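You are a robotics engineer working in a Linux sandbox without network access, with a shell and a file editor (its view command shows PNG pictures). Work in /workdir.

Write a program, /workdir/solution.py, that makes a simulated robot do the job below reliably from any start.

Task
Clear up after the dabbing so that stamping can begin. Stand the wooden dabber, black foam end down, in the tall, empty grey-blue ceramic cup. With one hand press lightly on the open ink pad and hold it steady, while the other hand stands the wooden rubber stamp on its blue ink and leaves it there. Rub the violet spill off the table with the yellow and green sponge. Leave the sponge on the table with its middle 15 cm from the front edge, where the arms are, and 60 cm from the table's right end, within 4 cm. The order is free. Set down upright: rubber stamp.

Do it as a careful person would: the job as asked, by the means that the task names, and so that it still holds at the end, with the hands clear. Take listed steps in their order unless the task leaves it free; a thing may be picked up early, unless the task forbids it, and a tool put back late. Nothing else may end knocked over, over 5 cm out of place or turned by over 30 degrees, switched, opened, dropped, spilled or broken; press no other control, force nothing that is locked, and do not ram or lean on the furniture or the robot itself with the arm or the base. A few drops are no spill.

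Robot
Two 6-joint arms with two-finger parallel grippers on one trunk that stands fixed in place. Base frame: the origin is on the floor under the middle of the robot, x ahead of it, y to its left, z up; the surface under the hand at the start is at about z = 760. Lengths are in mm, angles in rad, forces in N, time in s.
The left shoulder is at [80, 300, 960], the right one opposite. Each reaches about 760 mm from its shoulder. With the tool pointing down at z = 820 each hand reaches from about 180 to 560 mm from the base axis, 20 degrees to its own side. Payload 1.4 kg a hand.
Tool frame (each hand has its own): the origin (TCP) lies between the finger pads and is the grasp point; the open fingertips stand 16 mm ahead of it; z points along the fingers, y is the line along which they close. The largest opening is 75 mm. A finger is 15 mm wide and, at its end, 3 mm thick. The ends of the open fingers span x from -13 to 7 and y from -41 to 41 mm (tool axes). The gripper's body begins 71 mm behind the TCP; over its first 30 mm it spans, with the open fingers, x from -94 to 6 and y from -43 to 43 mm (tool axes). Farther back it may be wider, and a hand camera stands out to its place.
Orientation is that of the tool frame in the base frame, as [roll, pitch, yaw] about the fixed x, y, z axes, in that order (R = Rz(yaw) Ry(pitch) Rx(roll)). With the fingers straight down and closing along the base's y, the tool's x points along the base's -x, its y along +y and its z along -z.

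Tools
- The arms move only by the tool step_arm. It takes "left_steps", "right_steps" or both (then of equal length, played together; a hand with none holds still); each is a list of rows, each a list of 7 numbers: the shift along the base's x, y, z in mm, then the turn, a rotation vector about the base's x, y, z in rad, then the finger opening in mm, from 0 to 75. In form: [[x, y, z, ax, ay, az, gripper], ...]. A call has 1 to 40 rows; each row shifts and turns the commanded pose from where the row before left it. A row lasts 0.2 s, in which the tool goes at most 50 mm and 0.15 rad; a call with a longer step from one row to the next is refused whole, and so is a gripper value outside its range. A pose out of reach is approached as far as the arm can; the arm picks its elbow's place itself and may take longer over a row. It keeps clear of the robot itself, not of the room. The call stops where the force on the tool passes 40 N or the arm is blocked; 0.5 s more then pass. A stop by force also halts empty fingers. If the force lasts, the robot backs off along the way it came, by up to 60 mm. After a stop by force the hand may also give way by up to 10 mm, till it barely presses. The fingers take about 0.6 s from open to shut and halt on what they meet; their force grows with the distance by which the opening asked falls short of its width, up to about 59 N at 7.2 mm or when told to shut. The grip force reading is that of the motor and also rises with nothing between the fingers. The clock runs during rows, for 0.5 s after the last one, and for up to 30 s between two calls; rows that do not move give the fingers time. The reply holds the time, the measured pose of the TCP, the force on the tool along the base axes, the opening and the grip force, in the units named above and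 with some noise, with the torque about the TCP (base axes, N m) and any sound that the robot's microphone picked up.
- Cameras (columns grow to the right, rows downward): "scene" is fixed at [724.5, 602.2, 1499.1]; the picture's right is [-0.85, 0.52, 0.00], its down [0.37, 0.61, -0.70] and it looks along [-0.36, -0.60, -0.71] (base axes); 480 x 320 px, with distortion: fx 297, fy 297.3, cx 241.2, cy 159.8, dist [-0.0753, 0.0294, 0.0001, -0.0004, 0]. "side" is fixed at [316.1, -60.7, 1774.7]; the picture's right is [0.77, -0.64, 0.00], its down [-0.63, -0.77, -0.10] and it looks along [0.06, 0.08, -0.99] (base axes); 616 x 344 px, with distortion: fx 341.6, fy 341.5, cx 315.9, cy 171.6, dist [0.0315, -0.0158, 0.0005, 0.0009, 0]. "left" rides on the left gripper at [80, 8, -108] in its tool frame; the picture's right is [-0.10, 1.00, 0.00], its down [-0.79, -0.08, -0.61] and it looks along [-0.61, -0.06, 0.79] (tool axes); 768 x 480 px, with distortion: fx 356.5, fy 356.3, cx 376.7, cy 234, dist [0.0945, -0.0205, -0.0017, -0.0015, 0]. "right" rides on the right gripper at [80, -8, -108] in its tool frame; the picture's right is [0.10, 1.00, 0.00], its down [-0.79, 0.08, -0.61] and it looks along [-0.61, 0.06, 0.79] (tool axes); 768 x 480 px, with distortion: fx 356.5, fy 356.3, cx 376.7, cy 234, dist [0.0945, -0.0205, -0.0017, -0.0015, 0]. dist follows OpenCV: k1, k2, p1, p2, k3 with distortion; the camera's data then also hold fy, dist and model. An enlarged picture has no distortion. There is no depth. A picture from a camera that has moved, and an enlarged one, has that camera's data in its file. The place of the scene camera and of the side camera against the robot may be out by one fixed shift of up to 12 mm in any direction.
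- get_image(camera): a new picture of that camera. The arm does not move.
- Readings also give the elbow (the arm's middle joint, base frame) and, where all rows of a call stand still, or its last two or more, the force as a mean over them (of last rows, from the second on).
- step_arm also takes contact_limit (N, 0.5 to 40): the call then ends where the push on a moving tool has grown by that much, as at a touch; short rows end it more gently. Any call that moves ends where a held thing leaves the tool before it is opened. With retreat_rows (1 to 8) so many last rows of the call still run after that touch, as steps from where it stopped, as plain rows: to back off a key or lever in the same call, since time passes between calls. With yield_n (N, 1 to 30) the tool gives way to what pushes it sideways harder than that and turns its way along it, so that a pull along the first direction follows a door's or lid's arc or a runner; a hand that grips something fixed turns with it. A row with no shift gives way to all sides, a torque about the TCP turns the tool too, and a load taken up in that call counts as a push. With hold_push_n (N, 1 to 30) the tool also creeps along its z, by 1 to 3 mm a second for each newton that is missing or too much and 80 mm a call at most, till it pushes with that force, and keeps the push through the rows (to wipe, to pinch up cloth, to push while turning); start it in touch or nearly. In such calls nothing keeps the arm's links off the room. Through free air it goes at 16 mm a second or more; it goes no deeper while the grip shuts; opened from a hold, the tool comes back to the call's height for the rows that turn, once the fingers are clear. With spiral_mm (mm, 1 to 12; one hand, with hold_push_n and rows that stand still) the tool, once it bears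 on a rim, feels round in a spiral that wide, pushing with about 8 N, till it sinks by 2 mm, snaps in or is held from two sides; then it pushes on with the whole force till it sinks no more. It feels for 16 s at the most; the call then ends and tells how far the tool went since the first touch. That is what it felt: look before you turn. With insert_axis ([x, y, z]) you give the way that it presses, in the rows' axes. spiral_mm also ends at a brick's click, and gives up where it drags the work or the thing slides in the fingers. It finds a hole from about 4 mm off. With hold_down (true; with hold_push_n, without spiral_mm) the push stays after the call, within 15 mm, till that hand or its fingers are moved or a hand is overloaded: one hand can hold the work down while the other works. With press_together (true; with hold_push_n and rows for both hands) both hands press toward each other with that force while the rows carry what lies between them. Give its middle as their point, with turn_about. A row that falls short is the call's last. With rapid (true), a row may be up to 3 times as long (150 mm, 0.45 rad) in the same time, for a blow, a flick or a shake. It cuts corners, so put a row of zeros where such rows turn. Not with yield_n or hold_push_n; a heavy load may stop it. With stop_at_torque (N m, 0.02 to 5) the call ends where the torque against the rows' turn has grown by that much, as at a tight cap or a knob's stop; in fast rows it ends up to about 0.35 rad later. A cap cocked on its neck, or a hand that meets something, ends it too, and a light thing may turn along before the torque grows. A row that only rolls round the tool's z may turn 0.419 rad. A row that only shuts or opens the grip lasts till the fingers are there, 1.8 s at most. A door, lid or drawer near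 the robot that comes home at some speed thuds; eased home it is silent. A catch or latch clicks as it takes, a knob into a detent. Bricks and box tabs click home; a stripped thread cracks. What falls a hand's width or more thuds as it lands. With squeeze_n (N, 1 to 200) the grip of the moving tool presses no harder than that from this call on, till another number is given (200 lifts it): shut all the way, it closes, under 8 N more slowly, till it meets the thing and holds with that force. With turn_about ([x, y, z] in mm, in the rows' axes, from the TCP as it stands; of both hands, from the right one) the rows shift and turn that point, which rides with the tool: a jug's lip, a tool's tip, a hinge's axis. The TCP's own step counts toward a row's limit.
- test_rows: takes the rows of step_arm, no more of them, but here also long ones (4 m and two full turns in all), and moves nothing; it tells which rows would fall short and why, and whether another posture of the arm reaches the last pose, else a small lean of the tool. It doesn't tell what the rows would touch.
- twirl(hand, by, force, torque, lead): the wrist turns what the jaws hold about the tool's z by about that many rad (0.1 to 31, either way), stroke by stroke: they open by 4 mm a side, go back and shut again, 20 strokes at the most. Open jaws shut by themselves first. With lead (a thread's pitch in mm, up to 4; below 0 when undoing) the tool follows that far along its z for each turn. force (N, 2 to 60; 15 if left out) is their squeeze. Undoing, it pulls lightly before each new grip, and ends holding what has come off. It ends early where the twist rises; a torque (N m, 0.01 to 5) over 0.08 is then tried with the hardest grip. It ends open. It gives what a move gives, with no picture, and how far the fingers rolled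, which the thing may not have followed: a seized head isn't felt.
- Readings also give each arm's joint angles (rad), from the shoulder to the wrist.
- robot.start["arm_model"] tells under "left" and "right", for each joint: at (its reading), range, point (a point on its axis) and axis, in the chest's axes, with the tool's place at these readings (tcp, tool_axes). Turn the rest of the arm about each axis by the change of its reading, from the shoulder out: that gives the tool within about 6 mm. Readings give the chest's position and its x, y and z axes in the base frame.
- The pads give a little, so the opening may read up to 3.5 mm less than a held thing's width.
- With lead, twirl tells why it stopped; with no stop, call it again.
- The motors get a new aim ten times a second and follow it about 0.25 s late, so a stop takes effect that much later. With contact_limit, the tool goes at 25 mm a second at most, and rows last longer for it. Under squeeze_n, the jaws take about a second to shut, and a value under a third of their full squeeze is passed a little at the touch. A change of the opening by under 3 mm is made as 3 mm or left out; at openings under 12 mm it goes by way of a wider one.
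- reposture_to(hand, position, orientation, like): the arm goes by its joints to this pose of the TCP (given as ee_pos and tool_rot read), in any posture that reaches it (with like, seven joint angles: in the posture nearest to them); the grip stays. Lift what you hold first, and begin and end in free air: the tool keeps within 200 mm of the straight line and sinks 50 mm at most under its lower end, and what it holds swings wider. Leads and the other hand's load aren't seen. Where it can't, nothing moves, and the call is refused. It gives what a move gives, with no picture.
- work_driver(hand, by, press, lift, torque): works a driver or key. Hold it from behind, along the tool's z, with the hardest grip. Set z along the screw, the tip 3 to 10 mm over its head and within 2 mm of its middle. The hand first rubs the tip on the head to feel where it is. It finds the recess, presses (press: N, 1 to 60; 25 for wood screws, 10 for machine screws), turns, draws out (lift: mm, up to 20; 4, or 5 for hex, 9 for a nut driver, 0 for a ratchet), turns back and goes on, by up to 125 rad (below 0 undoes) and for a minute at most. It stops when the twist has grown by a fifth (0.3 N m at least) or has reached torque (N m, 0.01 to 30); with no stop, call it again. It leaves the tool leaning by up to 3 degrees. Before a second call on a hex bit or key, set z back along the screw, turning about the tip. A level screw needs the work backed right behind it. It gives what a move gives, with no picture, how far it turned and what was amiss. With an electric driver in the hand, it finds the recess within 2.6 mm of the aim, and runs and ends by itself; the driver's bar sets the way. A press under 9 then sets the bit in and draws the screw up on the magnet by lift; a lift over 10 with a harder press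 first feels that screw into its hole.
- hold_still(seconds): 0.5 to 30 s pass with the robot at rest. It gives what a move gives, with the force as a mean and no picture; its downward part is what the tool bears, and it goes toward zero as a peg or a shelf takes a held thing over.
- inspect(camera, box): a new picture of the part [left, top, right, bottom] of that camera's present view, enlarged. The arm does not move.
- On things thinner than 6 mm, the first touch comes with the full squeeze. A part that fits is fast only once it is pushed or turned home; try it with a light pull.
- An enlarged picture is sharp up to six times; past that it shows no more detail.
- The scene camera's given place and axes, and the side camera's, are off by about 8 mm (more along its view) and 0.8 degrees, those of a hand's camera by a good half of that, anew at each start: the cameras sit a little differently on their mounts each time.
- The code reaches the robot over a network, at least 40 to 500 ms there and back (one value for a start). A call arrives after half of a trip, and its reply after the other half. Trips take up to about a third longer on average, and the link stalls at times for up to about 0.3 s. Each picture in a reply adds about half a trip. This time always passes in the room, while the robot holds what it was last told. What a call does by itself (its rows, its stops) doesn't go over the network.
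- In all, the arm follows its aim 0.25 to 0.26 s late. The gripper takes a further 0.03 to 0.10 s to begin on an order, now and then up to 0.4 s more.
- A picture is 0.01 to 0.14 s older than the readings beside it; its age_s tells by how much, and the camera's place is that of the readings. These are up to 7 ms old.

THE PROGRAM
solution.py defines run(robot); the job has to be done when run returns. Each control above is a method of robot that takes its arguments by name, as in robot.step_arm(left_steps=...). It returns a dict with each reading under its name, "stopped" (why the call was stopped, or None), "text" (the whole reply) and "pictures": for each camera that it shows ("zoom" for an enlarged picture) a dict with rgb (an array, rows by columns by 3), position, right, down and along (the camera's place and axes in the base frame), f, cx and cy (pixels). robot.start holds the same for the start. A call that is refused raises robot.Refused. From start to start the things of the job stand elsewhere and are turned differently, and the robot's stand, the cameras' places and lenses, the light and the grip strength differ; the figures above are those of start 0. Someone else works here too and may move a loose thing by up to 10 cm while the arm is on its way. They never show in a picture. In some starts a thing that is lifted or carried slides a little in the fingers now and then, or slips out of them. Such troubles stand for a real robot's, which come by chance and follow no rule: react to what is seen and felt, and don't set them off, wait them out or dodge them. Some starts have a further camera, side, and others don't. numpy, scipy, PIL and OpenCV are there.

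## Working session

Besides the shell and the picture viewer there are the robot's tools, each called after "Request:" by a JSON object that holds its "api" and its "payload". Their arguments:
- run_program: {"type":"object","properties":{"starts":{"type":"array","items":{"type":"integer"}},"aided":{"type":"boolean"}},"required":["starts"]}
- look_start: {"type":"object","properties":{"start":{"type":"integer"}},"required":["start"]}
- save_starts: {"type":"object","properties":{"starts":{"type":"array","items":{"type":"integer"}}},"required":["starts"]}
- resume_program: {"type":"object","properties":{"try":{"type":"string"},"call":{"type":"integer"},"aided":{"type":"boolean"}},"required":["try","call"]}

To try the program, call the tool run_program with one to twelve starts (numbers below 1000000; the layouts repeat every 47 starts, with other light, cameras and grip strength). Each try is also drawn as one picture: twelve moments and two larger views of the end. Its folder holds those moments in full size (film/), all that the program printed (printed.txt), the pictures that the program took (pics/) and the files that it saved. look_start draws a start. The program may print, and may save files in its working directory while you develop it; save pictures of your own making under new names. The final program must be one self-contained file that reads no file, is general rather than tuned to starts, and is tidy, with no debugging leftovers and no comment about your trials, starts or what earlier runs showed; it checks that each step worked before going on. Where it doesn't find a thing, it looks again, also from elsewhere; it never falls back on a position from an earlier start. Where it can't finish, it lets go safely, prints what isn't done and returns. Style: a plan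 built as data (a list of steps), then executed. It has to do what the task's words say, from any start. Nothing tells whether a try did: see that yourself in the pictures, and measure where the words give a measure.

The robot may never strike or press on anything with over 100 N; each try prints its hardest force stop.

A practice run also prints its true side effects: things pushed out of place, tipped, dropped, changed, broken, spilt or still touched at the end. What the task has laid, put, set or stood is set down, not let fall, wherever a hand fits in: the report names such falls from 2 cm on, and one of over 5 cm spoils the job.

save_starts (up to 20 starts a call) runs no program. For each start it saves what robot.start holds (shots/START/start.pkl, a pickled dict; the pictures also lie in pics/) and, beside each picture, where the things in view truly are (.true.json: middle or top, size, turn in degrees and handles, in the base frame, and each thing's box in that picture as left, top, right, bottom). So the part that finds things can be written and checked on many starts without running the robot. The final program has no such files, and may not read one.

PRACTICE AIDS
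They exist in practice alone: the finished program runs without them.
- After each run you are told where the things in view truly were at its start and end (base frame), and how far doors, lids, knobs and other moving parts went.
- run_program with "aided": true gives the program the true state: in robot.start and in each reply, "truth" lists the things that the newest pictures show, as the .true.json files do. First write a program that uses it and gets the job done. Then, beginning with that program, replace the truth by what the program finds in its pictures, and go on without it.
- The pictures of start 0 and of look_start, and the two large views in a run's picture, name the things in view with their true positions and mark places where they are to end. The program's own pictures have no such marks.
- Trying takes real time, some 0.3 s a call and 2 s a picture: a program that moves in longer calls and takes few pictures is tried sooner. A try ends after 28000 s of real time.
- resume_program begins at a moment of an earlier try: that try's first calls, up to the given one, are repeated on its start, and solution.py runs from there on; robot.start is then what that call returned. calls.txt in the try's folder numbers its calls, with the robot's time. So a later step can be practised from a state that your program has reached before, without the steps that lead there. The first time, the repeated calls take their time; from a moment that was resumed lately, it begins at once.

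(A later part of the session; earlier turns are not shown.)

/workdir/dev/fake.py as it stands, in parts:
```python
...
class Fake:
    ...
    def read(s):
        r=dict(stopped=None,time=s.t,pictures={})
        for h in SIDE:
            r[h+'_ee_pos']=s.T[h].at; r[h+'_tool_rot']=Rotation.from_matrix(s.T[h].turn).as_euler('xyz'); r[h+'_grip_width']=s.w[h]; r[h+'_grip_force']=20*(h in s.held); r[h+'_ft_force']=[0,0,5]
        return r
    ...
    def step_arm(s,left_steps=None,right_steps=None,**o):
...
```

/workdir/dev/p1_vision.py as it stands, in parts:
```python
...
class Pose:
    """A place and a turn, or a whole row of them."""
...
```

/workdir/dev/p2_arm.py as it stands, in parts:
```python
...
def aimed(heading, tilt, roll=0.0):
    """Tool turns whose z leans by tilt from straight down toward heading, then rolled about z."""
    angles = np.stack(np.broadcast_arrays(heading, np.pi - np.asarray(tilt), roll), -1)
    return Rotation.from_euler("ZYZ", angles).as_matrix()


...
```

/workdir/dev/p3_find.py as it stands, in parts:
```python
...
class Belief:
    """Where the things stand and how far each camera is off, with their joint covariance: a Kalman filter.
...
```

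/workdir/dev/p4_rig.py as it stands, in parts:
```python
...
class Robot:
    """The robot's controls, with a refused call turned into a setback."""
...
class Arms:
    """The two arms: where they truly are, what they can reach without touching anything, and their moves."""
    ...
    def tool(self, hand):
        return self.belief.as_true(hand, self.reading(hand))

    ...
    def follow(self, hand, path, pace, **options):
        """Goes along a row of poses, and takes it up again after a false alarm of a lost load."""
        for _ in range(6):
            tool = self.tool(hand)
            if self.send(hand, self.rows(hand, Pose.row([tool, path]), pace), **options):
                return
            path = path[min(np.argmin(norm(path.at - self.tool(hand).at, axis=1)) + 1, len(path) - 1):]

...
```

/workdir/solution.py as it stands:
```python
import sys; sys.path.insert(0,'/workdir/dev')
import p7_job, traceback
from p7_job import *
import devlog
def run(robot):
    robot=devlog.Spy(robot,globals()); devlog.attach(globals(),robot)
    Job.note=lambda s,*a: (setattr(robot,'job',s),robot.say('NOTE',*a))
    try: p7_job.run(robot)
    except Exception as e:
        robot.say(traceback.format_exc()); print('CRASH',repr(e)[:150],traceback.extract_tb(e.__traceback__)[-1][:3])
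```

```bash
cd /workdir/runs; ls | tail -12; awk '/STEP rub the spill/,/STEP leave/' 018_start2/log.txt | grep -v "sight" | cut -c1-230 | head -90
```

```text
017_start12
017_start14
017_start18
017_start35
018_start12
018_start18
018_start2
018_start22
018_start32
018_start4
018_start5
018_start7
 139.4 #86 NOTE STEP rub the spill off
 139.4 #88 NOTE stains scene [1636, 1800, 41208]
 139.4 #90 NOTE stains side [1680, 1396, 43404]
 146.3 #91   r 13 [140.1 349.2 -98.2] -> [410.3  22.6 881.3] F [2.7 3.3 1.5] w 75.0 0.0   
 146.3 #92 look 15 right None 0.00 cam [-0.3 -0.2  0.6] [-1.6  1.3 -1.5  3.3  0.2  1.6] 
 146.3 #92 NOTE stains right [1700, 1744, 32568]
 150.4 #93   r 13 [-141.9 -349.2   84.6] -> [ 271.9 -324.3  963.7] F [3.8 0.6 2.3] w 75.0 0.0   
 153.1 #94   r 7 [160.3  94.5 -93.7] -> [ 431.1 -229.2  875.6] F [-1.2 -1.8  2.9] w 75.0 0.1   
 153.1 #95 look 16 right sponge 0.75 cam [ 1.5  0.5 -1.5] [-1.5  1.4 -1.5  3.2  0.1  1.6] 
 155.3 #96   r 2 [  7.2 -11.4 -35.2] -> [ 438.8 -240.8  839.3] F [-0.1  0.6  2.1] w 75.0 0.1   
 155.3 #97 look 17 right sponge 0.58 cam [ 1.5  0.6 -1.3] [-1.5  1.4 -1.6  3.3  0.2  1.6] 
 158.0 #98   r 6 [ 26.2  -8.5 -47.8] -> [ 459.2 -250.   787.7] F [-5.9 -0.4  2.9] w 75.0 0.0   
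 159.0 #99   r 1 [5.8 0.7 3.8] -> [ 465.5 -248.2  792.2] F [-2.  -1.3  3.8] w 75.0 0.1   
 161.9 #100 NOTE moved sponge [4. 4. 1.] to [ 472. -251.  777.] tilt None
 161.9 #100   r 5 [0. 0. 0.] -> [ 468.8 -248.1  794.4] F [-2.8 -0.3  2.2] w 39.1 8.1 {'squeeze_n': 35}  
 163.5 #101   r 4 [-0.2 -0.1 39.1] -> [ 463.9 -249.7  823.2] F [ 0.   0.6 -3.1] w 38.8 7.5   
 163.5 #102 look 18 right None 0.00 cam [ 1.4  0.5 -1.2] [-1.5  1.4 -1.6  3.3  0.2  1.6] load 0.54 at [17.7 -0.  15.6] axis [-71.6   0.  -69.8] err [-5.9 -5.8  3. ]
 163.5 #102 NOTE rub [0.  0.  0.  0.  0.  0.  0.  0.  0.  0.3 0.5 0.7 0.6 0.7 0.4 0.  0.  0.  0.  0.  0.  0.  0.  0. ]
 168.6 #103   r 17 [  7.4 193.2   9.9] -> [471.6 -57.9 840.6] F [-5.  -5.   1.5] w 38.8 7.0   
 169.7 #104   r 1 [-0.3  1.4 -7.5] -> [473.1 -55.3 835.8] F [-2.5 -1.4  0.5] w 38.8 7.9   
 171.5 #105   r 5 [ -1.6  -1.1 -32.3] -> [473.7 -54.3 806.5] F [-0.2  0.1  1.9] w 38.8 7.7   
 172.8 #106   r 1 [-2.2 -2.1 -3. ] -> [470.8 -56.8 801.4] F [ 0.8  1.8 -0.1] w 38.8 6.6   
 177.7 #107   r 20 [0. 0. 0.] -> [475.1 -54.6 789.1] F [-1.4 -0.9  5.6] w 39.1 8.3 {'hold_push_n': 1.5, 'insert_axis': [0, 0, -1]}  
 179.4 #108   r 4 [ -9. -24.   0.] -> [474.7 -60.3 788.1] F [0.6 5.2 4.2] w 39.1 8.3 {'hold_push_n': 1.5, 'insert_axis': [0, 0, -1]}  
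 180.8 #109   r 3 [ -7.5 -15.9   0. ] -> [473.4 -65.2 787.9] F [0.9 5.7 3.5] w 39.1 7.9 {'hold_push_n': 1.5, 'insert_axis': [0, 0, -1]}  
 182.1 #110   r 2 [ -6.5 -12.    0. ] -> [472.1 -74.3 787.4] F [1.4 6.2 3.9] w 39.1 8.3 {'hold_push_n': 1.5, 'insert_axis': [0, 0, -1]}  
 184.2 #111   r 6 [ 5.6 39.1  0. ] -> [471.4 -64.2 785.1] F [-3.3 -3.4  7.5] w 39.1 8.4 {'hold_push_n': 1.5, 'insert_axis': [0, 0, -1]}  
 185.8 #112   r 4 [ 5.3 25.1  0. ] -> [472.6 -57.9 784. ] F [-3.6 -7.4  7.6] w 39.1 8.5 {'hold_push_n': 1.5, 'insert_axis': [0, 0, -1]}  
 187.3 #113   r 3 [ 4.4 20.1  0. ] -> [475.7 -39.3 785.2] F [-3.2 -6.6  6.2] w 39.1 8.8 {'hold_push_n': 1.5, 'insert_axis': [0, 0, -1]}  
 189.9 #114   r 9 [-14.5 -60.7   0. ] -> [475.6 -52.2 785.5] F [-0.8  5.9  7.7] w 39.1 7.8 {'hold_push_n': 1.5, 'insert_axis': [0, 0, -1]}  
 192.2 #115   r 7 [-12.5 -41.5   0. ] -> [471.3 -70.5 787.5] F [0.7 7.  5.8] w 38.8 6.4 {'hold_push_n': 1.5, 'insert_axis': [0, 0, -1]}  
 194.1 #116   r 5 [ -8.8 -26.6   0. ] -> [466.8 -99.  787.5] F [1.5 6.9 5.7] w 38.8 6.1 {'hold_push_n': 1.5, 'insert_axis': [0, 0, -1]}  
 197.5 #117   r 13 [18.  83.9  0. ] -> [468.1 -80.  783.5] F [-1.9 -5.9  7.2] w 39.1 9.0 {'hold_push_n': 1.5, 'insert_axis': [0, 0, -1]}  
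 200.3 #118   r 9 [14.5 56.3  0. ] -> [472.9 -23.6 785.5] F [-3.3 -6.7  5.7] w 39.1 8.8 {'hold_push_n': 1.5, 'insert_axis': [0, 0, -1]}  
 201.5 #119   r 2 [9.6 9.3 0. ] -> [479.5 -15.5 785.4] F [-3.8 -6.8  6.7] w 39.1 7.7 {'hold_push_n': 1.5, 'insert_axis': [0, 0, -1]}  
 203.1 #120   r 4 [-23.4  10.6   0. ] -> [468.3   0.6 785.7] F [4.3 1.1 3.8] w 39.1 8.3 {'hold_push_n': 1.5, 'insert_axis': [0, 0, -1]}  
 204.4 #121   r 2 [-11.   -4.8   0. ] -> [463.6   1.8 785.4] F [5.3 1.5 4.6] w 39.1 9.4 {'hold_push_n': 1.5, 'insert_axis': [0, 0, -1]}  
 205.7 #122   r 2 [-7.2 -6.1  0. ] -> [460.2   1.1 785.4] F [6.5 2.1 3.7] w 39.1 8.6 {'hold_push_n': 1.5, 'insert_axis': [0, 0, -1]}  
 208.1 #123   r 8 [-16.9 -50.2   0. ] -> [454.3 -11.1 785.4] F [5.1 6.2 5.2] w 38.8 7.0 {'hold_push_n': 1.5, 'insert_axis': [0, 0, -1]}  
 210.0 #124   r 5 [ -9.7 -33.3   0. ] -> [445.7 -29.  786.5] F [3.9 7.5 5.5] w 38.8 6.4 {'hold_push_n': 1.5, 'insert_axis': [0, 0, -1]}  
 211.4 #125   r 3 [ -2.2 -18.7   0. ] -> [443.  -40.3 786.5] F [1.  7.3 7. ] w 38.8 6.1 {'hold_push_n': 1.5, 'insert_axis': [0, 0, -1]}  
 212.7 #126   r 2 [ 0.3 -9.3  0. ] -> [442.4 -47.9 787. ] F [2.  8.3 6. ] w 38.8 5.9 {'hold_push_n': 1.5, 'insert_axis': [0, 0, -1]}  
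 215.0 #127   r 7 [-10.5 -47.    0. ] -> [436.  -95.4 786.4] F [0.1 8.2 6.4] w 38.4 5.1 {'hold_push_n': 1.5, 'insert_axis': [0, 0, -1]}  
 216.7 #128   r 4 [24.9 -7.9  0. ] -> [440.6 -99.  787.2] F [-15.    7.7  17.8] w 38.4 4.3 {'hold_push_n': 1.5, 'insert_axis': [0, 0, -1]}  
 218.2 #129   r 3 [17.7 -3.5  0. ] -> [ 447.7 -110.4  788.1] F [-14.1   2.8  17.5] w 38.8 5.7 {'hold_push_n': 1.5, 'insert_axis': [0, 0, -1]}  
 219.5 #130   r 2 [12.3  6.4  0. ] -> [ 462.3 -119.8  794.6] F [ 0.2  1.1 -0.2] w 39.1 7.2 {'hold_push_n': 1.5, 'insert_axis': [0, 0, -1]} stopped in row 2 (right hand): the force on the tool passed its limit at 40 N (the readings
 221.4 #131   l 1 [0 0 0] -> [259.8 316.2 968.3] F [-0.8  0.1  0.7] w 60.1 0.1 {'seconds': 1.0}  
 221.4 #131   r 1 [0 0 0] -> [ 462.4 -119.6  794.8] F [0.4 0.4 0.9] w 39.1 7.8 {'seconds': 1.0}  
 221.4 #131 NOTE SETBACK the right arm was stopped: stopped in row 2 (right hand): the force on the tool passed its limit at 40 N (the readings are from after the stop); the commanded pose is now the measured one
 223.1 #132   r 4 [-0.3 -0.2 48.9] -> [ 450.8 -125.9  828.2] F [-1.4 -2.4 -2.8] w 38.8 7.8   
 224.4 #133   r 2 [11.3  6.1 15.5] -> [ 461.3 -122.   841.6] F [-0.6 -0.4 -3.8] w 38.8 7.1   
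 224.4 #137 look 19 right None 0.00 cam [ 0.7  1.1 -1.3] [-1.5  1.5 -1.7  3.5  0.2  1.8] load 0.55 at [17.7 -0.  15.6] axis [-71.6   0.  -69.8] err [-4.9 -2.4  2.3]
 230.5 #138   r 10 [  46.  -109.3   -6.2] -> [ 508.3 -228.7  845.7] F [-4.2 -0.8  0.4] w 38.8 7.5   
 231.8 #139   r 1 [ -1.   -2.6 -10.3] -> [ 508.  -230.8  834.9] F [-4.5  0.  -0.4] w 38.8 7.6   
 231.8 #140 look 20 right None 0.00 cam [ 0.4  0.6 -0.7] [-1.5  1.5 -1.7  3.5  0.2  1.8] load 0.54 at [17.7 -0.  15.6] axis [-71.6   0.  -69.8] err [-6.4 -8.5  2. ]
 233.9 #141   r 3 [ -0.2   0.  -25.5] -> [ 513.4 -229.1  814.5] F [ 0.  -0.2  2.9] w 38.8 6.9   
 234.9 #142   r 1 [-5.6 -1.7 -5.1] -> [ 507.4 -231.4  808.8] F [-1.4 -0.3  1.8] w 38.8 7.5   
 237.4 #143   r 8 [0. 0. 0.] -> [ 510.5 -231.3  795.2] F [-1.2 -0.9  4.7] w 39.1 7.9 {'hold_push_n': 1.5, 'insert_axis': [0, 0, -1]}  
 239.3 #144   r 4 [0. 0. 0.] -> [ 508.  -231.8  789.8] F [-1.   0.6  2.5] w 75.0 0.0   
 241.3 #145   r 6 [-29.2  -0.6  48.3] -> [ 478.5 -233.8  832.3] F [ 4.5 -0.2 -3. ] w 75.0 0.1   
 244.4 #146   r 11 [-211.3  -94.2  134.7] -> [ 261.4 -327.   964.9] F [ 0.9  0.9 -1.5] w 75.0 0.0   
 244.4 #148 NOTE stains scene [0, 16, 42932]
 244.4 #150 NOTE stains side [0, 20, 44600]
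 250.4 #151   l 14 [ 138.8 -376.1  -95.6] -> [398.  -61.1 877.8] F [ 1.9 -1.1 -0.4] w 75.0 0.0   
 250.4 #152 look 21 left None 0.00 cam [-3.  -1.7  0.1] [-2.9 -1.2  0.9 -2.7  4.2  2.4] 
 250.4 #152 NOTE stains left [0, 16, 37224]
 254.8 #153   l 14 [-141.6  387.9   94.1] -> [261.1 326.8 967.1] F [ 4.  -0.5  1.3] w 75.0 0.2   
 258.5 #154   r 13 [132.  353.8 -88.7] -> [395.6  23.6 880.9] F [-4.6 -5.3 -1.1] w 75.0 0.1   
 258.5 #155 look 22 right None 0.00 cam [-0.2 -1.   0.2] [-1.6  1.4 -1.6  3.5 -0.1  1.8] 
 258.5 #155 NOTE stains right [0, 48, 35172]
 262.8 #156   r 13 [-127.2 -349.    85.1] -> [ 272.2 -322.2  964.5] F [3.5 0.2 1.6] w 75.0 0.1   
 262.8 #156 NOTE left 0 3
 262.8 #156 NOTE STEP leave the sponge at its place
```

View /workdir/runs/018_start2/film.png

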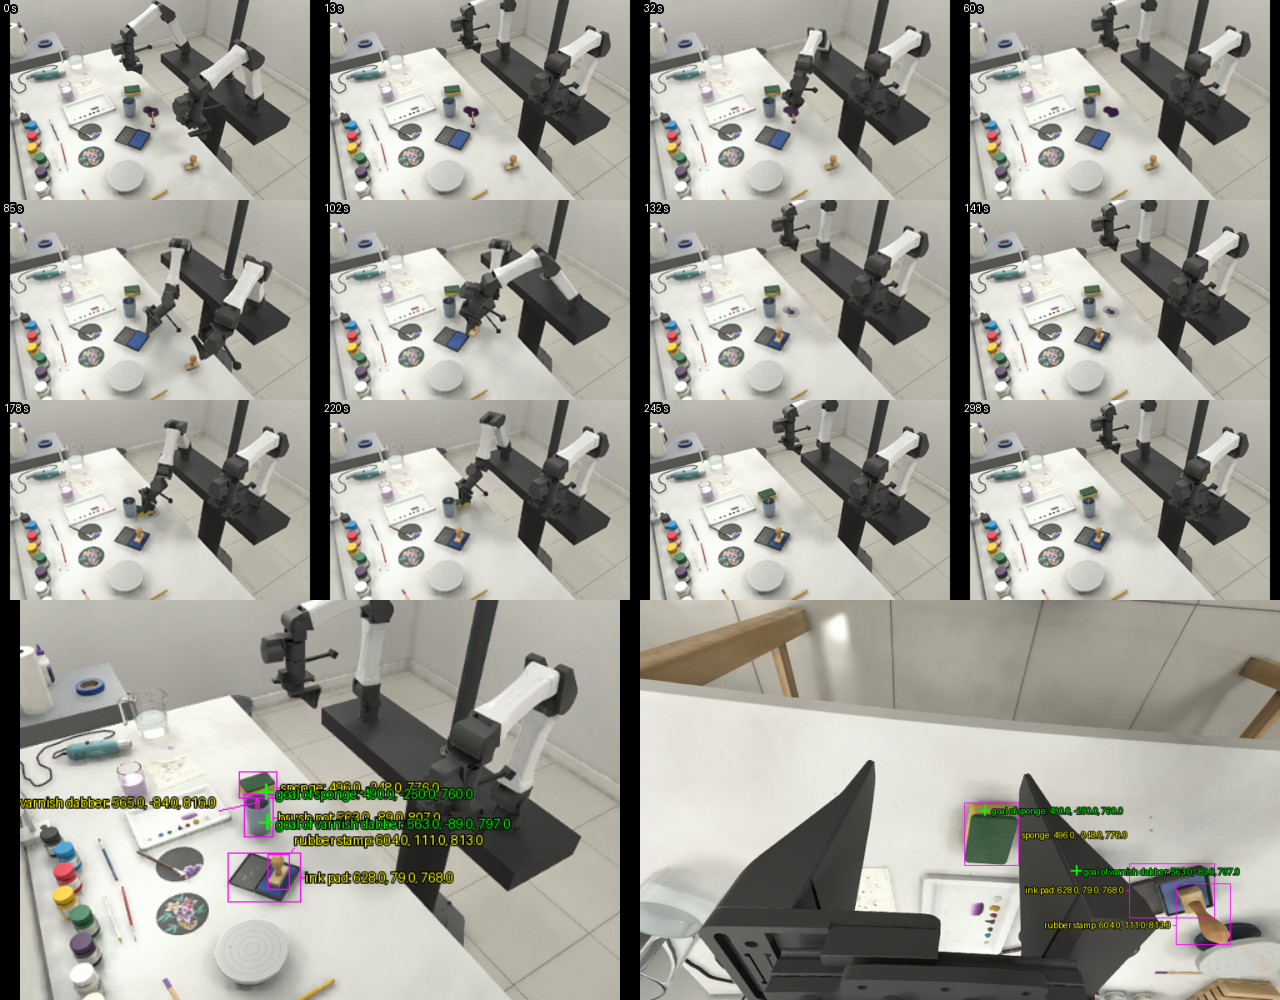

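```bash
cd /workdir/runs; for s in 12 7; do echo == $s; awk '/NOTE rub /,/SETBACK/' 018_start$s/log.txt | grep -v "sight" | sed "s/{'hold_push_n': 1.5, 'insert_axis': \[0, 0, -1\]}/HP/" | cut -c1-170 | head -48; grep "load" 018_start$s/log.txt | tail -3 | cut -c1-200; done
```

```text
== 12
 156.3 #118 NOTE rub [1.  1.  0.9 0.3 0.1 0.7 1.  1.  1.  0.8 0.  0.  0.  0.  0.  0.  0.  0.  0.  0.  1.  0.6 0.  0.4]
 159.2 #119   r 9 [ -4.2 149.9   2.4] -> [456.3 -51.3 828.2] F [-8.8 -5.8  0.1] w 38.4 9.1   
 160.1 #120   r 1 [-3.2  0.4 -7.3] -> [454.3 -51.7 823. ] F [-3.3 -2.1 -0.1] w 38.4 9.2   
 161.8 #121   r 5 [ -1.2   0.8 -32.2] -> [455.5 -50.8 793.9] F [-1.1 -0.7  3.3] w 38.4 8.7   
 166.5 #122   r 20 [0. 0. 0.] -> [456.3 -49.7 778.6] F [-2.6 -1.8  3.6] w 38.4 9.8 HP  
 167.8 #123   r 3 [-3.2 20.4  0. ] -> [455.3 -40.5 777.3] F [-5.7 -6.7  4.8] w 38.4 9.6 HP  
 168.9 #124   r 2 [-1.8  9.5  0. ] -> [454.8 -29.7 777.7] F [-2.8 -4.   3.7] w 38.4 9.3 HP  
 171.2 #125   r 7 [ -1.5 -43.2   0. ] -> [458.2 -34.2 780.4] F [-0.9 -0.2  0.8] w 38.4 9.1 HP stopped in row 7 (right hand): the held thing left the tool; the commanded p
 172.9 #126   l 1 [0 0 0] -> [269.  320.  962.1] F [0.5 0.3 0.4] w 59.5 0.0 {'seconds': 1.0}  
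 172.9 #126   r 1 [0 0 0] -> [458.2 -33.9 780.5] F [-0.4 -0.2 -0.2] w 38.4 9.7 {'seconds': 1.0}  
 174.7 #127   r 5 [ -4.1 -33.1   0. ] -> [460.2 -38.9 782.4] F [-0.8 -0.4  0.7] w 38.4 9.0 HP stopped in row 5 (right hand): the held thing left the tool; the commanded p
 176.4 #128   l 1 [0 0 0] -> [269.  319.9 962.1] F [-0.2  0.3  0.1] w 59.5 0.0 {'seconds': 1.0}  
 176.4 #128   r 1 [0 0 0] -> [460.1 -38.7 782.4] F [-1.4 -0.3  0.3] w 38.4 9.0 {'seconds': 1.0}  
 178.2 #129   r 5 [ -5.7 -29.    0. ] -> [460.9 -41.  784.1] F [-1.6 -1.5  0.5] w 38.4 9.0 HP stopped in row 5 (right hand): the held thing left the tool; the commanded p
 179.8 #130   l 1 [0 0 0] -> [269.  319.8 962.1] F [0.3 0.2 0.2] w 59.5 0.0 {'seconds': 1.0}  
 179.8 #130   r 1 [0 0 0] -> [460.9 -40.8 784.1] F [-2.4 -1.2  0.9] w 38.4 9.3 {'seconds': 1.0}  
 181.6 #131   r 4 [ -6.4 -27.2   0. ] -> [461.8 -47.6 784.6] F [-1.8 -1.1  1.1] w 38.4 9.3 HP stopped in row 4 (right hand): the held thing left the tool; the commanded p
 183.2 #132   l 1 [0 0 0] -> [269.  319.8 962.1] F [ 0.3 -0.4  0.1] w 59.5 0.0 {'seconds': 1.0}  
 183.2 #132   r 1 [0 0 0] -> [461.8 -47.4 784.7] F [-1.2 -0.1  0. ] w 38.4 9.6 {'seconds': 1.0}  
 185.1 #133   r 6 [-8.5 39.8  0. ] -> [459.8 -21.1 781.9] F [-5.3 -6.1  4.6] w 38.4 9.6 HP  
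 186.2 #134   r 2 [-5.3 11.4  0. ] -> [455.8  -8.5 782.1] F [-2.8 -4.2  3.3] w 38.4 9.2 HP  
 187.9 #135   r 13 [ -2.1 -86.1   0. ] -> [457.3  -8.1 785.4] F [-1.8 -0.7  0.4] w 38.4 9.1 HP stopped in row 5 (right hand): the held thing left the tool; the commanded 
 189.6 #136   l 1 [0 0 0] -> [269.  319.8 962.1] F [-0.6  0.7 -0.6] w 59.5 0.0 {'seconds': 1.0}  
 189.6 #136   r 1 [0 0 0] -> [457.4  -8.1 785.5] F [-1.9 -0.4 -0.2] w 38.4 8.8 {'seconds': 1.0}  
 191.3 #137   r 11 [ -3.1 -73.6   0. ] -> [460.2 -12.7 787.8] F [-0.4 -0.7 -0.2] w 38.4 9.7 HP stopped in row 5 (right hand): the held thing left the tool; the commanded 
 192.9 #138   l 1 [0 0 0] -> [269.  319.8 962.1] F [-1.   0.5 -0.4] w 59.5 0.0 {'seconds': 1.0}  
 192.9 #138   r 1 [0 0 0] -> [460.2 -12.5 787.9] F [-1.4 -0.2  0.7] w 38.4 9.5 {'seconds': 1.0}  
 194.7 #139   r 11 [ -5.6 -70.    0. ] -> [464.  -19.1 790.3] F [-2.3 -1.7  0.1] w 38.4 9.4 HP stopped in row 6 (right hand): the held thing left the tool; the commanded 
 196.4 #140   l 1 [0 0 0] -> [269.  319.8 962.1] F [-0.5 -0.4 -0.3] w 59.5 0.2 {'seconds': 1.0}  
 196.4 #140   r 1 [0 0 0] -> [464.  -18.8 790.4] F [-2.  -0.8  1.5] w 38.4 9.6 {'seconds': 1.0}  
 198.4 #141   r 10 [ -8.9 -64.8   0. ] -> [466.5 -31.1 790.4] F [-1.3  1.1  1. ] w 38.4 9.5 HP stopped in row 7 (right hand): the held thing left the tool; the commanded 
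 200.1 #142   l 1 [0 0 0] -> [269.  319.8 962.1] F [ 0.1  0.3 -0.1] w 59.5 0.0 {'seconds': 1.0}  
 200.1 #142   r 1 [0 0 0] -> [466.5 -31.1 790.4] F [-1.2 -0.2  0.5] w 38.4 9.8 {'seconds': 1.0}  
 202.2 #143   r 10 [  4.3 -64.    0. ] -> [474.3 -51.8 790.7] F [-0.7 -0.8  0.7] w 38.4 8.4 HP stopped in row 8 (right hand): the held thing left the tool; the commanded 
 203.9 #144   l 1 [0 0 0] -> [269.  319.8 962.1] F [ 0.7 -0.9 -0.4] w 59.5 0.1 {'seconds': 1.0}  
 203.9 #144   r 1 [0 0 0] -> [474.2 -51.6 790.7] F [-0.8 -0.1  0.2] w 38.4 9.6 {'seconds': 1.0}  
 205.8 #145   r 6 [ -3.1 -37.2   0. ] -> [480.6 -78.4 787. ] F [0.9 2.9 3.1] w 38.1 8.8 HP  
 206.9 #146   r 3 [ -8.9 -14.5   0. ] -> [479.8 -74.  792.7] F [-1.2  0.8  1.2] w 38.4 8.5 HP stopped in row 3 (right hand): the held thing left the tool; the commanded p
 208.6 #147   l 1 [0 0 0] -> [269.  319.8 962.1] F [-0.3  0.3 -1.1] w 59.5 0.1 {'seconds': 1.0}  
 208.6 #147   r 1 [0 0 0] -> [479.9 -74.  792.7] F [-1.1  0.5  0.2] w 38.4 9.0 {'seconds': 1.0}  
 209.9 #148   r 3 [ -8.3 -18.4   0. ] -> [476.9 -87.7 789.6] F [ 4.8  3.6 -0.7] w 38.4 9.7 HP  
 211.8 #149   r 6 [-7.  35.6  0. ] -> [476.2 -66.8 786.8] F [-4.4 -6.   8.3] w 38.4 9.3 HP  
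 213.1 #150   r 2 [-5.1 12.5  0. ] -> [476.2 -56.9 789.1] F [ 0.4 -1.1  0.5] w 38.4 9.1 HP stopped in row 2 (right hand): the force on the tool passed its limit at 40 N (
 214.8 #151   l 1 [0 0 0] -> [269.  319.8 962.1] F [ 0.7  0.7 -1.1] w 59.5 0.1 {'seconds': 1.0}  
 214.8 #151   r 1 [0 0 0] -> [476.2 -57.  789.1] F [-0.2 -1.1  1.5] w 38.4 9.2 {'seconds': 1.0}  
 214.8 #151 NOTE SETBACK the right arm was stopped: stopped in row 2 (right hand): the force on the tool passed its limit at 40 N (the readings are from after the stop); 
 263.7 #187 NOTE rub [1.  1.  1.  1.  1.  1.  1.  1.  1.  0.7 0.  0.  0.  0.  0.  0.  0.  0.  0.  0.5 1.  1.  1.  1. ]
 266.9 #188   r 5 [-56.  100.7   7.8] -> [442.4 -83.7 822.1] F [ 0.1 -0.1  0.2] w 39.4 8.5  stopped in row 5 (right hand): the held thing left the tool; the commanded pos
 263.7 #187 look 25 right None 0.00 cam [-1.8 -0.7  0.1] [ 1.  -0.5  0.6 -0.6 -1.7 -1.8] load 0.52 at [ 1.4  0.  21.2] axis [-25.4  -0.  -96.7] err [-2.4  0.4  2.3]
 336.3 #237 look 26 right None 0.00 cam [-1.4 -0.5  0. ] [ 1.  -0.5  0.6 -0.6 -1.7 -1.8] load 0.51 at [ 1.4  0.  21.2] axis [-25.4  -0.  -96.7] err [-3.5 -0.4  1.4]
 341.5 #240 look 27 right None 0.00 cam [-0.9 -0.3  0. ] [ 1.  -0.5  0.6 -0.6 -1.7 -1.8] load 0.52 at [ 1.4  0.  21.2] axis [-25.4  -0.  -96.7] err [-1.8 -0.9  0.8]
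== 7
 154.3 #113 NOTE rub [0.9 0.7 0.5 0.1 0.  0.1 0.1 0.  0.  0.  0.  0.  0.  0.  0.  0.  0.  0.  0.  0.  0.  0.6 0.7 0.9]
 158.9 #114   r 17 [ -5.6 252.7   8.3] -> [495.7 -59.9 829.7] F [-4.8 -4.1  1.5] w 37.7 8.5   
 159.8 #115   r 1 [ -3.9   1.4 -13.4] -> [493.9 -59.8 816.1] F [-0.3 -0.8  2. ] w 37.7 8.8   
 161.3 #116   r 4 [ -2.3   1.1 -29.9] -> [493.  -56.  788.3] F [1.3 0.  1.8] w 37.7 8.3   
 166.0 #117   r 20 [0. 0. 0.] -> [496.7 -53.7 774.1] F [-3.2 -1.9  5. ] w 38.1 9.7 HP  
 167.3 #118   r 3 [-5.  16.5  0. ] -> [496.2 -47.5 774.2] F [-3.9 -5.   6.1] w 38.1 9.2 HP  
 168.4 #119   r 2 [-3.8  8.7  0. ] -> [495.1 -38.4 774.5] F [-2.  -5.6  4.5] w 38.1 9.1 HP  
 170.5 #120   r 7 [ -3.3 -42.    0. ] -> [498.7 -46.6 771. ] F [0.5 4.6 5.2] w 38.1 9.4 HP  
 172.2 #121   r 5 [ -5.7 -28.4   0. ] -> [498.3 -53.9 771.1] F [-1.6  5.6  6.1] w 37.7 7.6 HP  
 173.7 #122   r 4 [ -5.3 -22.    0. ] -> [499.2 -73.2 771. ] F [1.8 7.8 3.4] w 37.7 8.1 HP  
 176.2 #123   r 9 [-7.2 58.2  0. ] -> [494.2 -63.  770.1] F [-0.6 -4.6  6.2] w 38.1 9.7 HP  
 178.0 #124   r 6 [-1.8 40.4  0. ] -> [486.8 -33.5 770.2] F [-1.7 -6.4  7.5] w 38.1 10.5 HP  
 179.3 #125   r 3 [ 4.5 15.   0. ] -> [486.4 -19.5 770.4] F [-2.9 -7.2  6.9] w 38.1 10.1 HP  
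 182.4 #126   r 12 [  5.7 -82.6   0. ] -> [489.9 -39.8 771.6] F [-0.6  6.6  6.5] w 37.7 7.1 HP  
 184.7 #127   r 8 [  1.8 -52.4   0. ] -> [498.  -91.9 770.9] F [1.2 8.8 5.1] w 37.7 6.8 HP  
 185.8 #128   r 2 [-5.2 -7.6  0. ] -> [ 497.8 -104.1  770.4] F [1.6 5.1 3.5] w 37.7 7.8 HP  
 186.8 #129   r 2 [10.1  3.4  0. ] -> [ 498.4 -104.   769.9] F [-8.6  2.7 12.2] w 37.7 7.5 HP  
 189.4 #130   r 7 [ 9.4 46.3  0. ] -> [500.6 -96.7 769.6] F [-5.4 -3.2  8.3] w 38.5 9.8 HP  
 191.2 #131   r 5 [ 6.  32.8  0. ] -> [500.6 -88.6 771.3] F [-6.  -7.1  9.6] w 39.2 8.5 HP  
 192.6 #132   r 4 [ 6.  25.6  0. ] -> [509.3 -55.  772.8] F [-4.3 -4.8  4.8] w 39.2 9.2 HP  
 194.5 #133   r 6 [-1.6 39.2  0. ] -> [509.4 -12.3 773.5] F [-3.2 -4.7  4.2] w 39.2 9.4 HP  
 195.8 #134   r 3 [-17.5  -3.9   0. ] -> [506.3 -10.6 771.9] F [5.7 0.8 2.4] w 39.2 9.2 HP  
 196.9 #135   r 2 [-12.1  -4.7   0. ] -> [499.   -8.8 771. ] F [5.3 0.9 4.3] w 39.2 9.1 HP  
 198.4 #136   r 4 [-22.8  -7.2   0. ] -> [486.5  -7.6 770.6] F [6.9 1.2 3.7] w 39.2 9.1 HP  
 199.5 #137   r 2 [-8.6 -7.1  0. ] -> [481.6  -8.6 770.5] F [6.7 1.5 4.5] w 39.2 9.0 HP  
 202.2 #138   r 8 [ -5.1 -50.2   0. ] -> [485.5 -12.9 779.7] F [1.  0.8 1. ] w 39.2 8.8 HP stopped in row 8 (right hand): the arm was blocked (hand on something outside);
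 203.9 #139   l 1 [0 0 0] -> [261.6 329.7 965.3] F [ 0.9 -0.5 -0.8] w 59.9 0.0 {'seconds': 1.0}  
 203.9 #139   r 1 [0 0 0] -> [485.6 -12.8 779.8] F [-0.5 -0.2  0.6] w 39.2 8.3 {'seconds': 1.0}  
 203.9 #139 NOTE SETBACK the right arm was stopped: stopped in row 8 (right hand): the arm was blocked (hand on something outside); the commanded pose is now the measured
 212.7 #147 look 20 right None 0.00 cam [-0.8  0.6  0.2] [ 0.3 -0.7  0.4 -1.6 -0.7  0.9] load 0.37 at [15.5  0.  17.8] axis [-64.8  -0.  -76.2] err [ 0.6 -0.7  0. ]
 258.8 #178 look 25 right None 0.00 cam [-1.1 -0.  -1.3] [ 0.2 -0.7  0.8 -2.  -0.8  1. ] load 0.63 at [-1.1 -0.4 30.4] axis [ -7.8   2.2 -99.7] err [ 6.1 -0.9 -3.8]
 262.8 #181 look 26 right None 0.00 cam [-0.5 -0.  -0.6] [ 0.2 -0.7  0.8 -2.  -0.8  1. ] load 0.62 at [-1.1 -0.4 30.4] axis [ -7.8   2.2 -99.7] err [ 5.8 -1.  -3. ]
```

```bash
cd /workdir/runs; ls; for d in */; do if [ -f $d/log.txt ]; then echo $d $(grep "squeeze_n" $d/log.txt | grep -v " w [0-9]\.[0-9] \| w 2[5-9]\.[0-9] [2-9][0-9]" | sed 's/.*->//; s/F \[[^]]*\]//; s/{.*//' | tr '\n' ';' | cut -c1-200) ; fi; done
```

```text
004_start0
005_start0
006_start0
007_start1
007_start31
007_start9
008_start1
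009_start3
010_start3
011_start1
011_start3
012_start3
013_start3
014_start0
014_start1
014_start35
014_start7
015_start0
015_start3
016_start0
017_start12
017_start14
017_start18
017_start35
018_start12
018_start18
018_start2
018_start22
018_start32
018_start4
018_start5
018_start7
008_start1/ [406.1 145.7 817.6] w 30.0 29.9 ; [ 435.3 -255.8 781. ] w 31.1 13.2 ;
009_start3/
010_start3/
011_start1/ [ 434.5 -257.8 778.6] w 43.9 8.0 ;
011_start3/ [ 436.5 -339.6 782.5] w 44.6 7.9 ;
014_start0/
014_start1/ [406.4 149. 817.5] w 30.0 30.2 ;
014_start35/
014_start7/
015_start0/
015_start3/
016_start0/ [590.3 351.2 815. ] w 30.2 32.9 ; [ 436.8 -211.8 784.7] w 39.2 9.7 ;
017_start12/ [ 462.2 -200.9 778.8] w 39.4 8.7 ;
017_start14/ [ 345.7 -253.1 785.9] w 40.0 9.5 ;
017_start18/ [634. 291.4 811.9] w 30.0 32.2 ;
017_start35/ [ 307. -171.8 786.7] w 38.9 9.9 ;
018_start12/ [ 459.4 -201.1 780.9] w 38.7 8.9 ; [ 500.8 -182.9 779.3] w 39.0 9.7 ;
018_start18/ [ 582. -195.8 792. ] w 37.8 8.4 ;
018_start2/ [ 468.8 -248.1 794.4] w 39.1 8.1 ; [ 512.5 -231.1 785.4] w 39.4 9.2 ;
018_start22/ [ 325.9 -244.7 784.5] w 38.4 10.4 ;
018_start32/ [524.3 188.4 835.7] w 30.0 33.9 ; [ 432.6 -223.2 784.6] w 38.0 9.3 ;
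018_start4/ [ 511. -209.2 781.5] w 38.6 9.0 ;
018_start5/ [ 510.9 -165.5 781.8] w 37.7 9.6 ; [ 401.4 -234.7 780.8] w 39.0 9.7 ;
018_start7/ [697.4 201.3 812.7] w 30.0 32.5 ; [ 501.7 -311.6 776.5] w 38.1 8.7 ; [ 511.8 -242.2 785.7] w 38.9 9.1 ;
```

```bash
cd /workdir/runs; grep -h "blocked\|passed its limit" */log.txt | grep -v SETBACK | sed 's/.*stopped in/stopped in/' | sort | uniq -c; ls /workdir /workdir/dev
```

```text
      1 stopped in row 1 (left hand): the force on the tool passed its limit at 40 N (the readings are from after the stop); the commanded pose is now the measured one 
      2 stopped in row 2 (right hand): the force on the tool passed its limit at 40 N (the readings are from after the stop); the commanded pose is now the measured one 
      1 stopped in row 4 (left hand): the force on the tool passed its limit at 40 N (the readings are from after the stop); the commanded pose is now the measured one 
      1 stopped in row 8 (right hand): the arm was blocked (hand on something outside); the commanded pose is now the measured one 
/workdir:
dev
pics
runs
shots
solution.py
start0

/workdir/dev:
__pycache__
bak
colstat.py
common.py
devlog.py
devsol.py
dv.py
ed.py
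err.pkl
fake.py
fk
fk.out
kin.py
lay.pkl
lg.sh
looks.py
mklay.py
old_p1.py
p1_vision.py
p2_arm.py
p3_find.py
p3b_table.py
p4_rig.py
p5_eyes.py
p6_handle.py
p7_job.py
scene0.png
scene1.png
scene2.png
scene3.png
side0.png
t1.py
t10.py
t11.py
t12.py
t13.py
t14.py
t15.py
t16.py
t17.py
t2.py
t20.py
t21.py
t22.py
t23.py
t24.py
t3.py
t4.py
t5.py
t6.py
t7.py
t8.py
t9.py
v.png
v2.png
```

```bash
cd /workdir/dev; cat > x1.py <<'EOF'
import sys; sys.path.insert(0,'/workdir/dev')
from p7_job import *
np.set_printoptions(linewidth=200,suppress=True,precision=1)
def run(robot):
    f=open('log.txt','w')
    A=Arms(Robot(robot),Belief()); A.opening={'left':60.,'right':38.}
    t=A.tool('right')
    A.follow('left',Pose.row([Pose([400,250,930],aimed(rad(-50),rad(10))),Pose([t.at[0]-40,t.at[1]+130,850],aimed(rad(-70),rad(22)))]),30)
    k=[0]
    def pic(tag):
        r=robot.get_image(camera='left'); k[0]+=1
        cv2.imwrite('look%02d.jpg'%k[0],r['pictures']['left']['rgb'][:,:,::-1])
        s=[x for x in r['truth'] if x['name']=='sponge']
        R=A.readings
        print(k[0],tag,np.array(R['right_ee_pos']),np.degrees(R['right_tool_rot']),'F',R['right_ft_force'],R['right_grip_width'],R['right_grip_force'],(R['stopped'] or '')[:60],s and {a:b for a,b in s[0].items() if a in('centre','tilt','turn','yaw')},s and np.array(s[0]['centre'])-R['right_ee_pos'],file=f,flush=True)
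    def go(shift,n,**o):
        A.readings=robot.step_arm(right_steps=[[*(np.array(shift)/n).tolist(),0,0,0,38.]]*n,**o); pic(str(shift))
    pic('start')
    HP=dict(hold_push_n=1.0,insert_axis=[0,0,-1])
    go([0,0,0],8,**HP); go([0,0,0],8,**HP)
    go([0,-60,0],8,**HP); go([0,120,0],16,**HP); go([0,-120,0],16,**HP); go([0,60,0],8,**HP)
    go([-50,0,0],8,**HP); go([70,0,0],10,**HP)
    go([0,0,50],4)
EOF
cp x1.py ../solution.py; sed -n 112,120p ../runs/018_start7/calls.txt | cut -c1-150; grep -n "look 1[5-9]\|squeeze" ../runs/018_start7/log.txt | cut -c1-200
```

```text
112 154.3 s step_arm
113 154.5 s get_image
114 158.9 s step_arm
115 159.8 s step_arm
116 161.3 s step_arm
117 166.0 s step_arm
118 167.3 s step_arm
119 168.4 s step_arm
120 170.5 s step_arm
38:  31.1 #30   r 5 [0. 0. 0.] -> [437.5 204.5 847.6] F [-1.8 -2.2  0.7] w 7.8 39.6 {'squeeze_n': 35}  
107:  91.2 #72   l 5 [0. 0. 0.] -> [697.4 201.3 812.7] F [ 0.1 -0.4  1.2] w 30.0 32.5 {'squeeze_n': 35}  
149: 136.5 #101 look 15 right None 0.00 cam [ 0.2 -0.8  0.1] [ 0.1 -0.7  0.9 -1.9 -0.5  0.9] 
156: 143.1 #104 look 16 right sponge 0.86 cam [0.8 1.9 2.2] [ 0.2 -0.7  0.3 -1.4 -0.9  0.9] 
161: 145.7 #107 look 17 right sponge 0.59 cam [0.5 1.9 1.1] [ 0.2 -0.7  0.4 -1.5 -0.9  0.9] 
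166: 152.6 #111   r 5 [0. 0. 0.] -> [ 501.7 -311.6  776.5] F [ 0.8 -0.5  0. ] w 38.1 8.7 {'squeeze_n': 35} stopped in row 5 (right hand): the held thing left the tool; the commanded pose is now the me
168: 154.3 #113 look 18 right None 0.00 cam [0.4 1.7 1. ] [ 0.2 -0.7  0.4 -1.5 -0.9  0.9] load 0.41 at [15.5  0.  17.8] axis [-64.8  -0.  -76.2] err [1.  1.4 1.1]
206: 206.7 #144 look 19 right None 0.00 cam [0.2 0.6 0.3] [ 0.3 -0.6  0.2 -1.4 -0.9  0.9] load 0.39 at [15.5  0.  17.8] axis [-64.8  -0.  -76.2] err [3.2 1.5 1.2]
247: 256.1 #175   r 5 [0. 0. 0.] -> [ 511.8 -242.2  785.7] F [-2.8  1.   2. ] w 38.9 9.1 {'squeeze_n': 35}  
```

Request:
{"api": "resume_program", "payload": {"try": "018_start7", "call": 116, "aided": true}}

```text
start 7: the program ran to its end; ended at 190 s after 20 calls; force stops 0; side effects: sponge is still touched; picture: runs/019_start7/film.png
truly, at the start (base frame, mm): varnish dabber middle [431.0, 207.0, 810.0], turned 42.0 degrees; brush pot middle [606.0, -90.0, 807.0], turned -69.0 degrees; rubber stamp middle [695.0, 203.0, 799.0], turned -121.0 degrees; ink pad middle [652.0, 41.0, 768.0], turned 87.0 degrees; ink pad top [688.0, 39.0, 774.0], turned 87.0 degrees; sponge middle [502.0, -310.0, 776.0]; craft table top [788.0, -50.0, 760.0], turned -90.0 degrees; paint rag middle [737.0, -466.0, 761.0], its own corners [[656.0, -399.0, 761.0], [675.0, -546.0, 763.0], [817.0, -531.0, 767.0], [804.0, -386.0, 762.0]], 100% lying open; yellow wide brush middle [760.0, 409.0, 765.0], turned 3.0 degrees; turntable plate middle [800.0, 280.0, 801.0], turned to -0.0 degrees (shut 0.0, open 360.0); paint palette middle [794.0, -247.0, 765.0], turned -89.0 degrees; painting turntable middle [800.0, 280.0, 776.0], turned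 -90.0 degrees; old silver disc middle [740.0, 530.0, 761.0], turned -78.0 degrees
truly, at the end (base frame, mm): varnish dabber middle [607.0, -88.0, 816.0], turned 48.0 degrees; brush pot middle [604.0, -90.0, 807.0], turned -67.0 degrees; rubber stamp middle [696.0, 41.0, 813.0], turned -98.0 degrees; ink pad middle [661.0, 45.0, 768.0], turned 85.0 degrees; ink pad top [697.0, 41.0, 774.0], turned 85.0 degrees; sponge middle [508.0, -113.0, 790.0]; craft table top [788.0, -50.0, 760.0], turned -90.0 degrees; paint palette middle [794.0, -247.0, 765.0], turned -89.0 degrees; half-painted disc middle [846.0, -69.0, 761.0], turned 12.0 degrees; brown flat brush bristles middle [845.0, -18.0, 766.0], turned to 0.2 degrees (shut 0.0, open 65.0); brown flat brush middle [890.0, -92.0, 765.0], turned 121.0 degrees; turntable plate middle [800.0, 280.0, 801.0], turned to -0.0 degrees (shut 0.0, open 360.0); painting turntable middle [800.0, 280.0, 776.0], turned -90.0 degrees; paint rag middle [737.0, -466.0, 761.0], its own corners [[656.0, -399.0, 761.0], [675.0, -546.0, 763.0], [817.0, -531.0, 767.0], [804.0, -386.0, 762.0]], 100% lying open; bouquet disc middle [890.0, 85.0, 761.0], turned -90.0 degrees
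truly, parts that move: turntable plate turns from 0 (shut) to 360 (open) degrees: -0 at the start, -0 to -0 on the way, -0 at the end; brown flat brush bristles turns from 0 (shut) to 65 (open) degrees: 0.2 at the start, 0.2 to 0.2 on the way, 0.2 at the end
```

```bash
cd /workdir/runs/019_start7; cat log.txt; python3 -c "
import cv2,numpy as np
ims=[cv2.imread('look%02d.jpg'%k)[20:340,170:600] for k in range(1,10)]
cv2.imwrite('/workdir/dev/v.png',np.vstack([np.hstack(ims[i:i+3]) for i in (0,3,6)]))"
```

```text
1 start [492.5 -55.8 788.2] [-179.2   38.8 -177.9] F [0.1, -0.9, 2.0] 37.7 8.7  {'centre': [496.0, -54.0, 786.0]} [ 3.5  1.8 -2.2]
2 [0, 0, 0] [494.9 -54.2 777.3] [-179.8   39.7 -178.5] F [-1.0, -0.5, 2.6] 38.1 9.4  {'centre': [498.0, -53.0, 777.0]} [ 3.1  1.2 -0.3]
3 [0, 0, 0] [496.1 -54.  774.7] [-179.8   40.2 -178.8] F [-0.4, -0.2, 6.1] 38.1 9.5  {'centre': [499.0, -52.0, 776.0]} [2.9 2.  1.3]
4 [0, -60, 0] [510.6 -86.8 770.7] [174.1  44.1 178.2] F [1.9, 4.9, 3.6] 38.1 9.2  {'centre': [512.0, -80.0, 776.0]} [1.4 6.8 5.3]
5 [0, 120, 0] [510.  -64.1 771. ] [-177.8   43.2 -179.6] F [-0.7, -4.6, 4.7] 38.1 9.2  {'centre': [514.0, -66.0, 776.0]} [ 4.  -1.9  5. ]
6 [0, -120, 0] [ 517.9 -133.1  769.9] [171.1  45.9 178.1] F [-0.1, 6.6, 5.6] 37.7 7.9  {'centre': [520.0, -125.0, 777.0]} [2.1 8.1 7.1]
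7 [0, 60, 0] [ 516.5 -122.6  768.7] [-178.5   44.9  179.7] F [-3.6, -6.2, 7.9] 38.1 9.5  {'centre': [521.0, -125.0, 776.0]} [ 4.5 -2.4  7.3]
8 [-50, 0, 0] [ 488.2 -108.3  768. ] [176.9  49.4 176.1] F [6.3, -1.5, 4.5] 38.1 10.0  {'centre': [494.0, -109.0, 777.0]} [ 5.8 -0.7  9. ]
9 [70, 0, 0] [ 516.4 -107.5  770.1] [-179.8   41.1 -178.9] F [-7.2, -1.3, 6.9] 38.1 9.6  {'centre': [517.0, -104.0, 776.0]} [0.6 3.5 5.9]
10 [0, 0, 50] [ 505.9 -116.9  792.2] [-178.1   37.7 -178.1] F [-1.3, -0.8, -4.7] 37.7 8.7  {'centre': [508.0, -113.0, 790.0]} [ 2.1  3.9 -2.2]
```

View /workdir/dev/v.png

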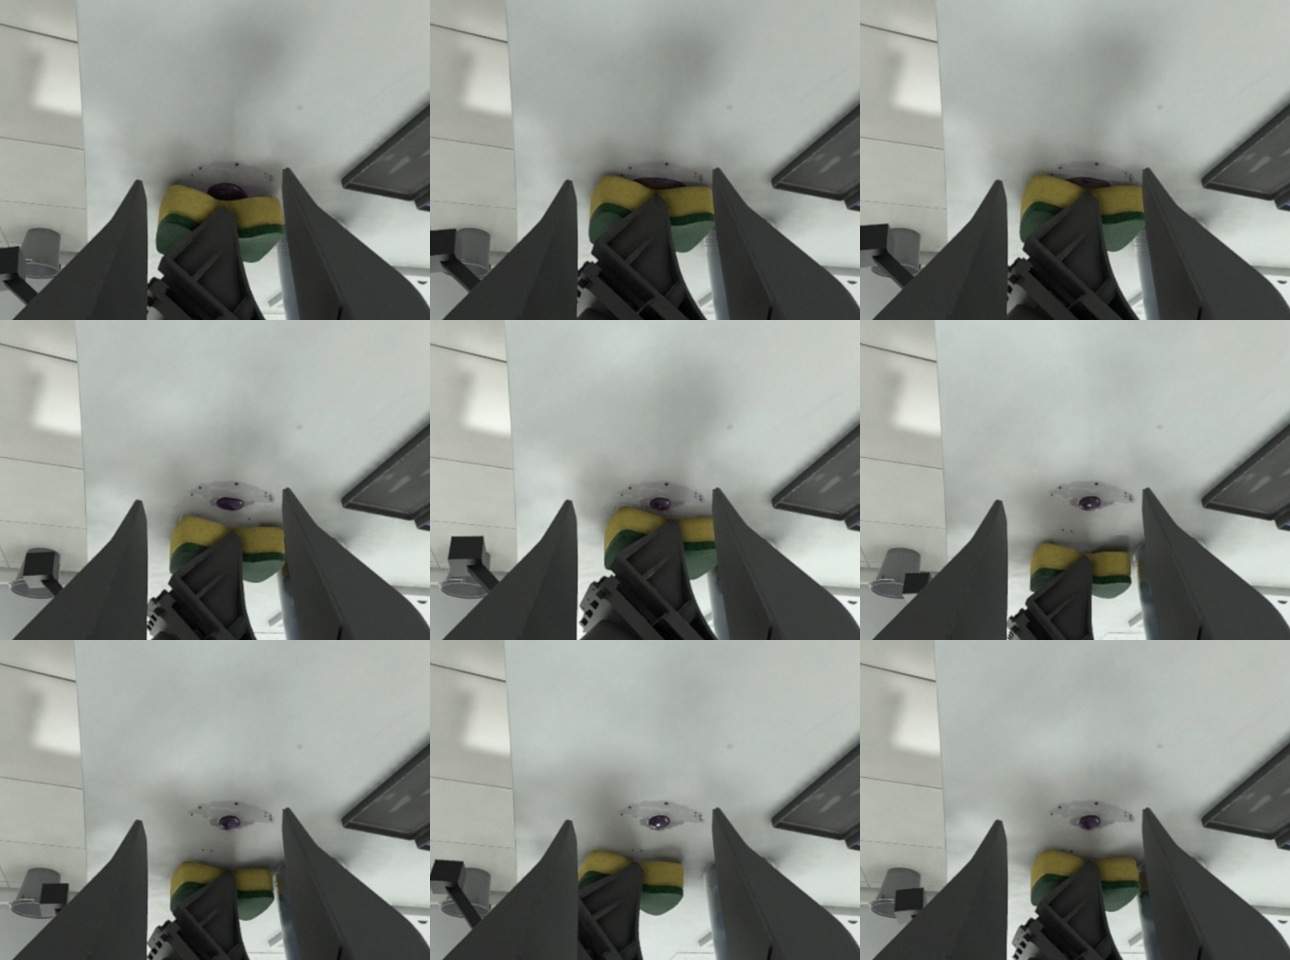

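```bash
cd /workdir/dev; python3 - <<'EOF'
s=open('x1.py').read()
i=s.index("    def go(")
s=s[:i]+'''    W=[38.]
    def go(shift,n,**o):
        A.readings=robot.step_arm(right_steps=[[*(np.array(shift)/n).tolist(),0,0,0,W[0]]]*n,**o); pic(str(shift))
    for w in (28,18,8):
        W[0]=float(w); go([0,0,0],3)
    HP=dict(hold_push_n=1.0,insert_axis=[0,0,-1])
    go([0,0,0],14,**HP)
    go([0,-60,0],8,**HP); go([0,140,0],16,**HP); go([0,-140,0],16,**HP); go([0,60,0],8,**HP)
    go([-50,0,0],8,**HP); go([70,0,0],10,**HP)
    go([0,0,50],4); W[0]=0.; go([0,0,0],3)
'''
open('x1.py','w').write(s)
EOF
cp x1.py ../solution.py
```

```text
(no output)
```

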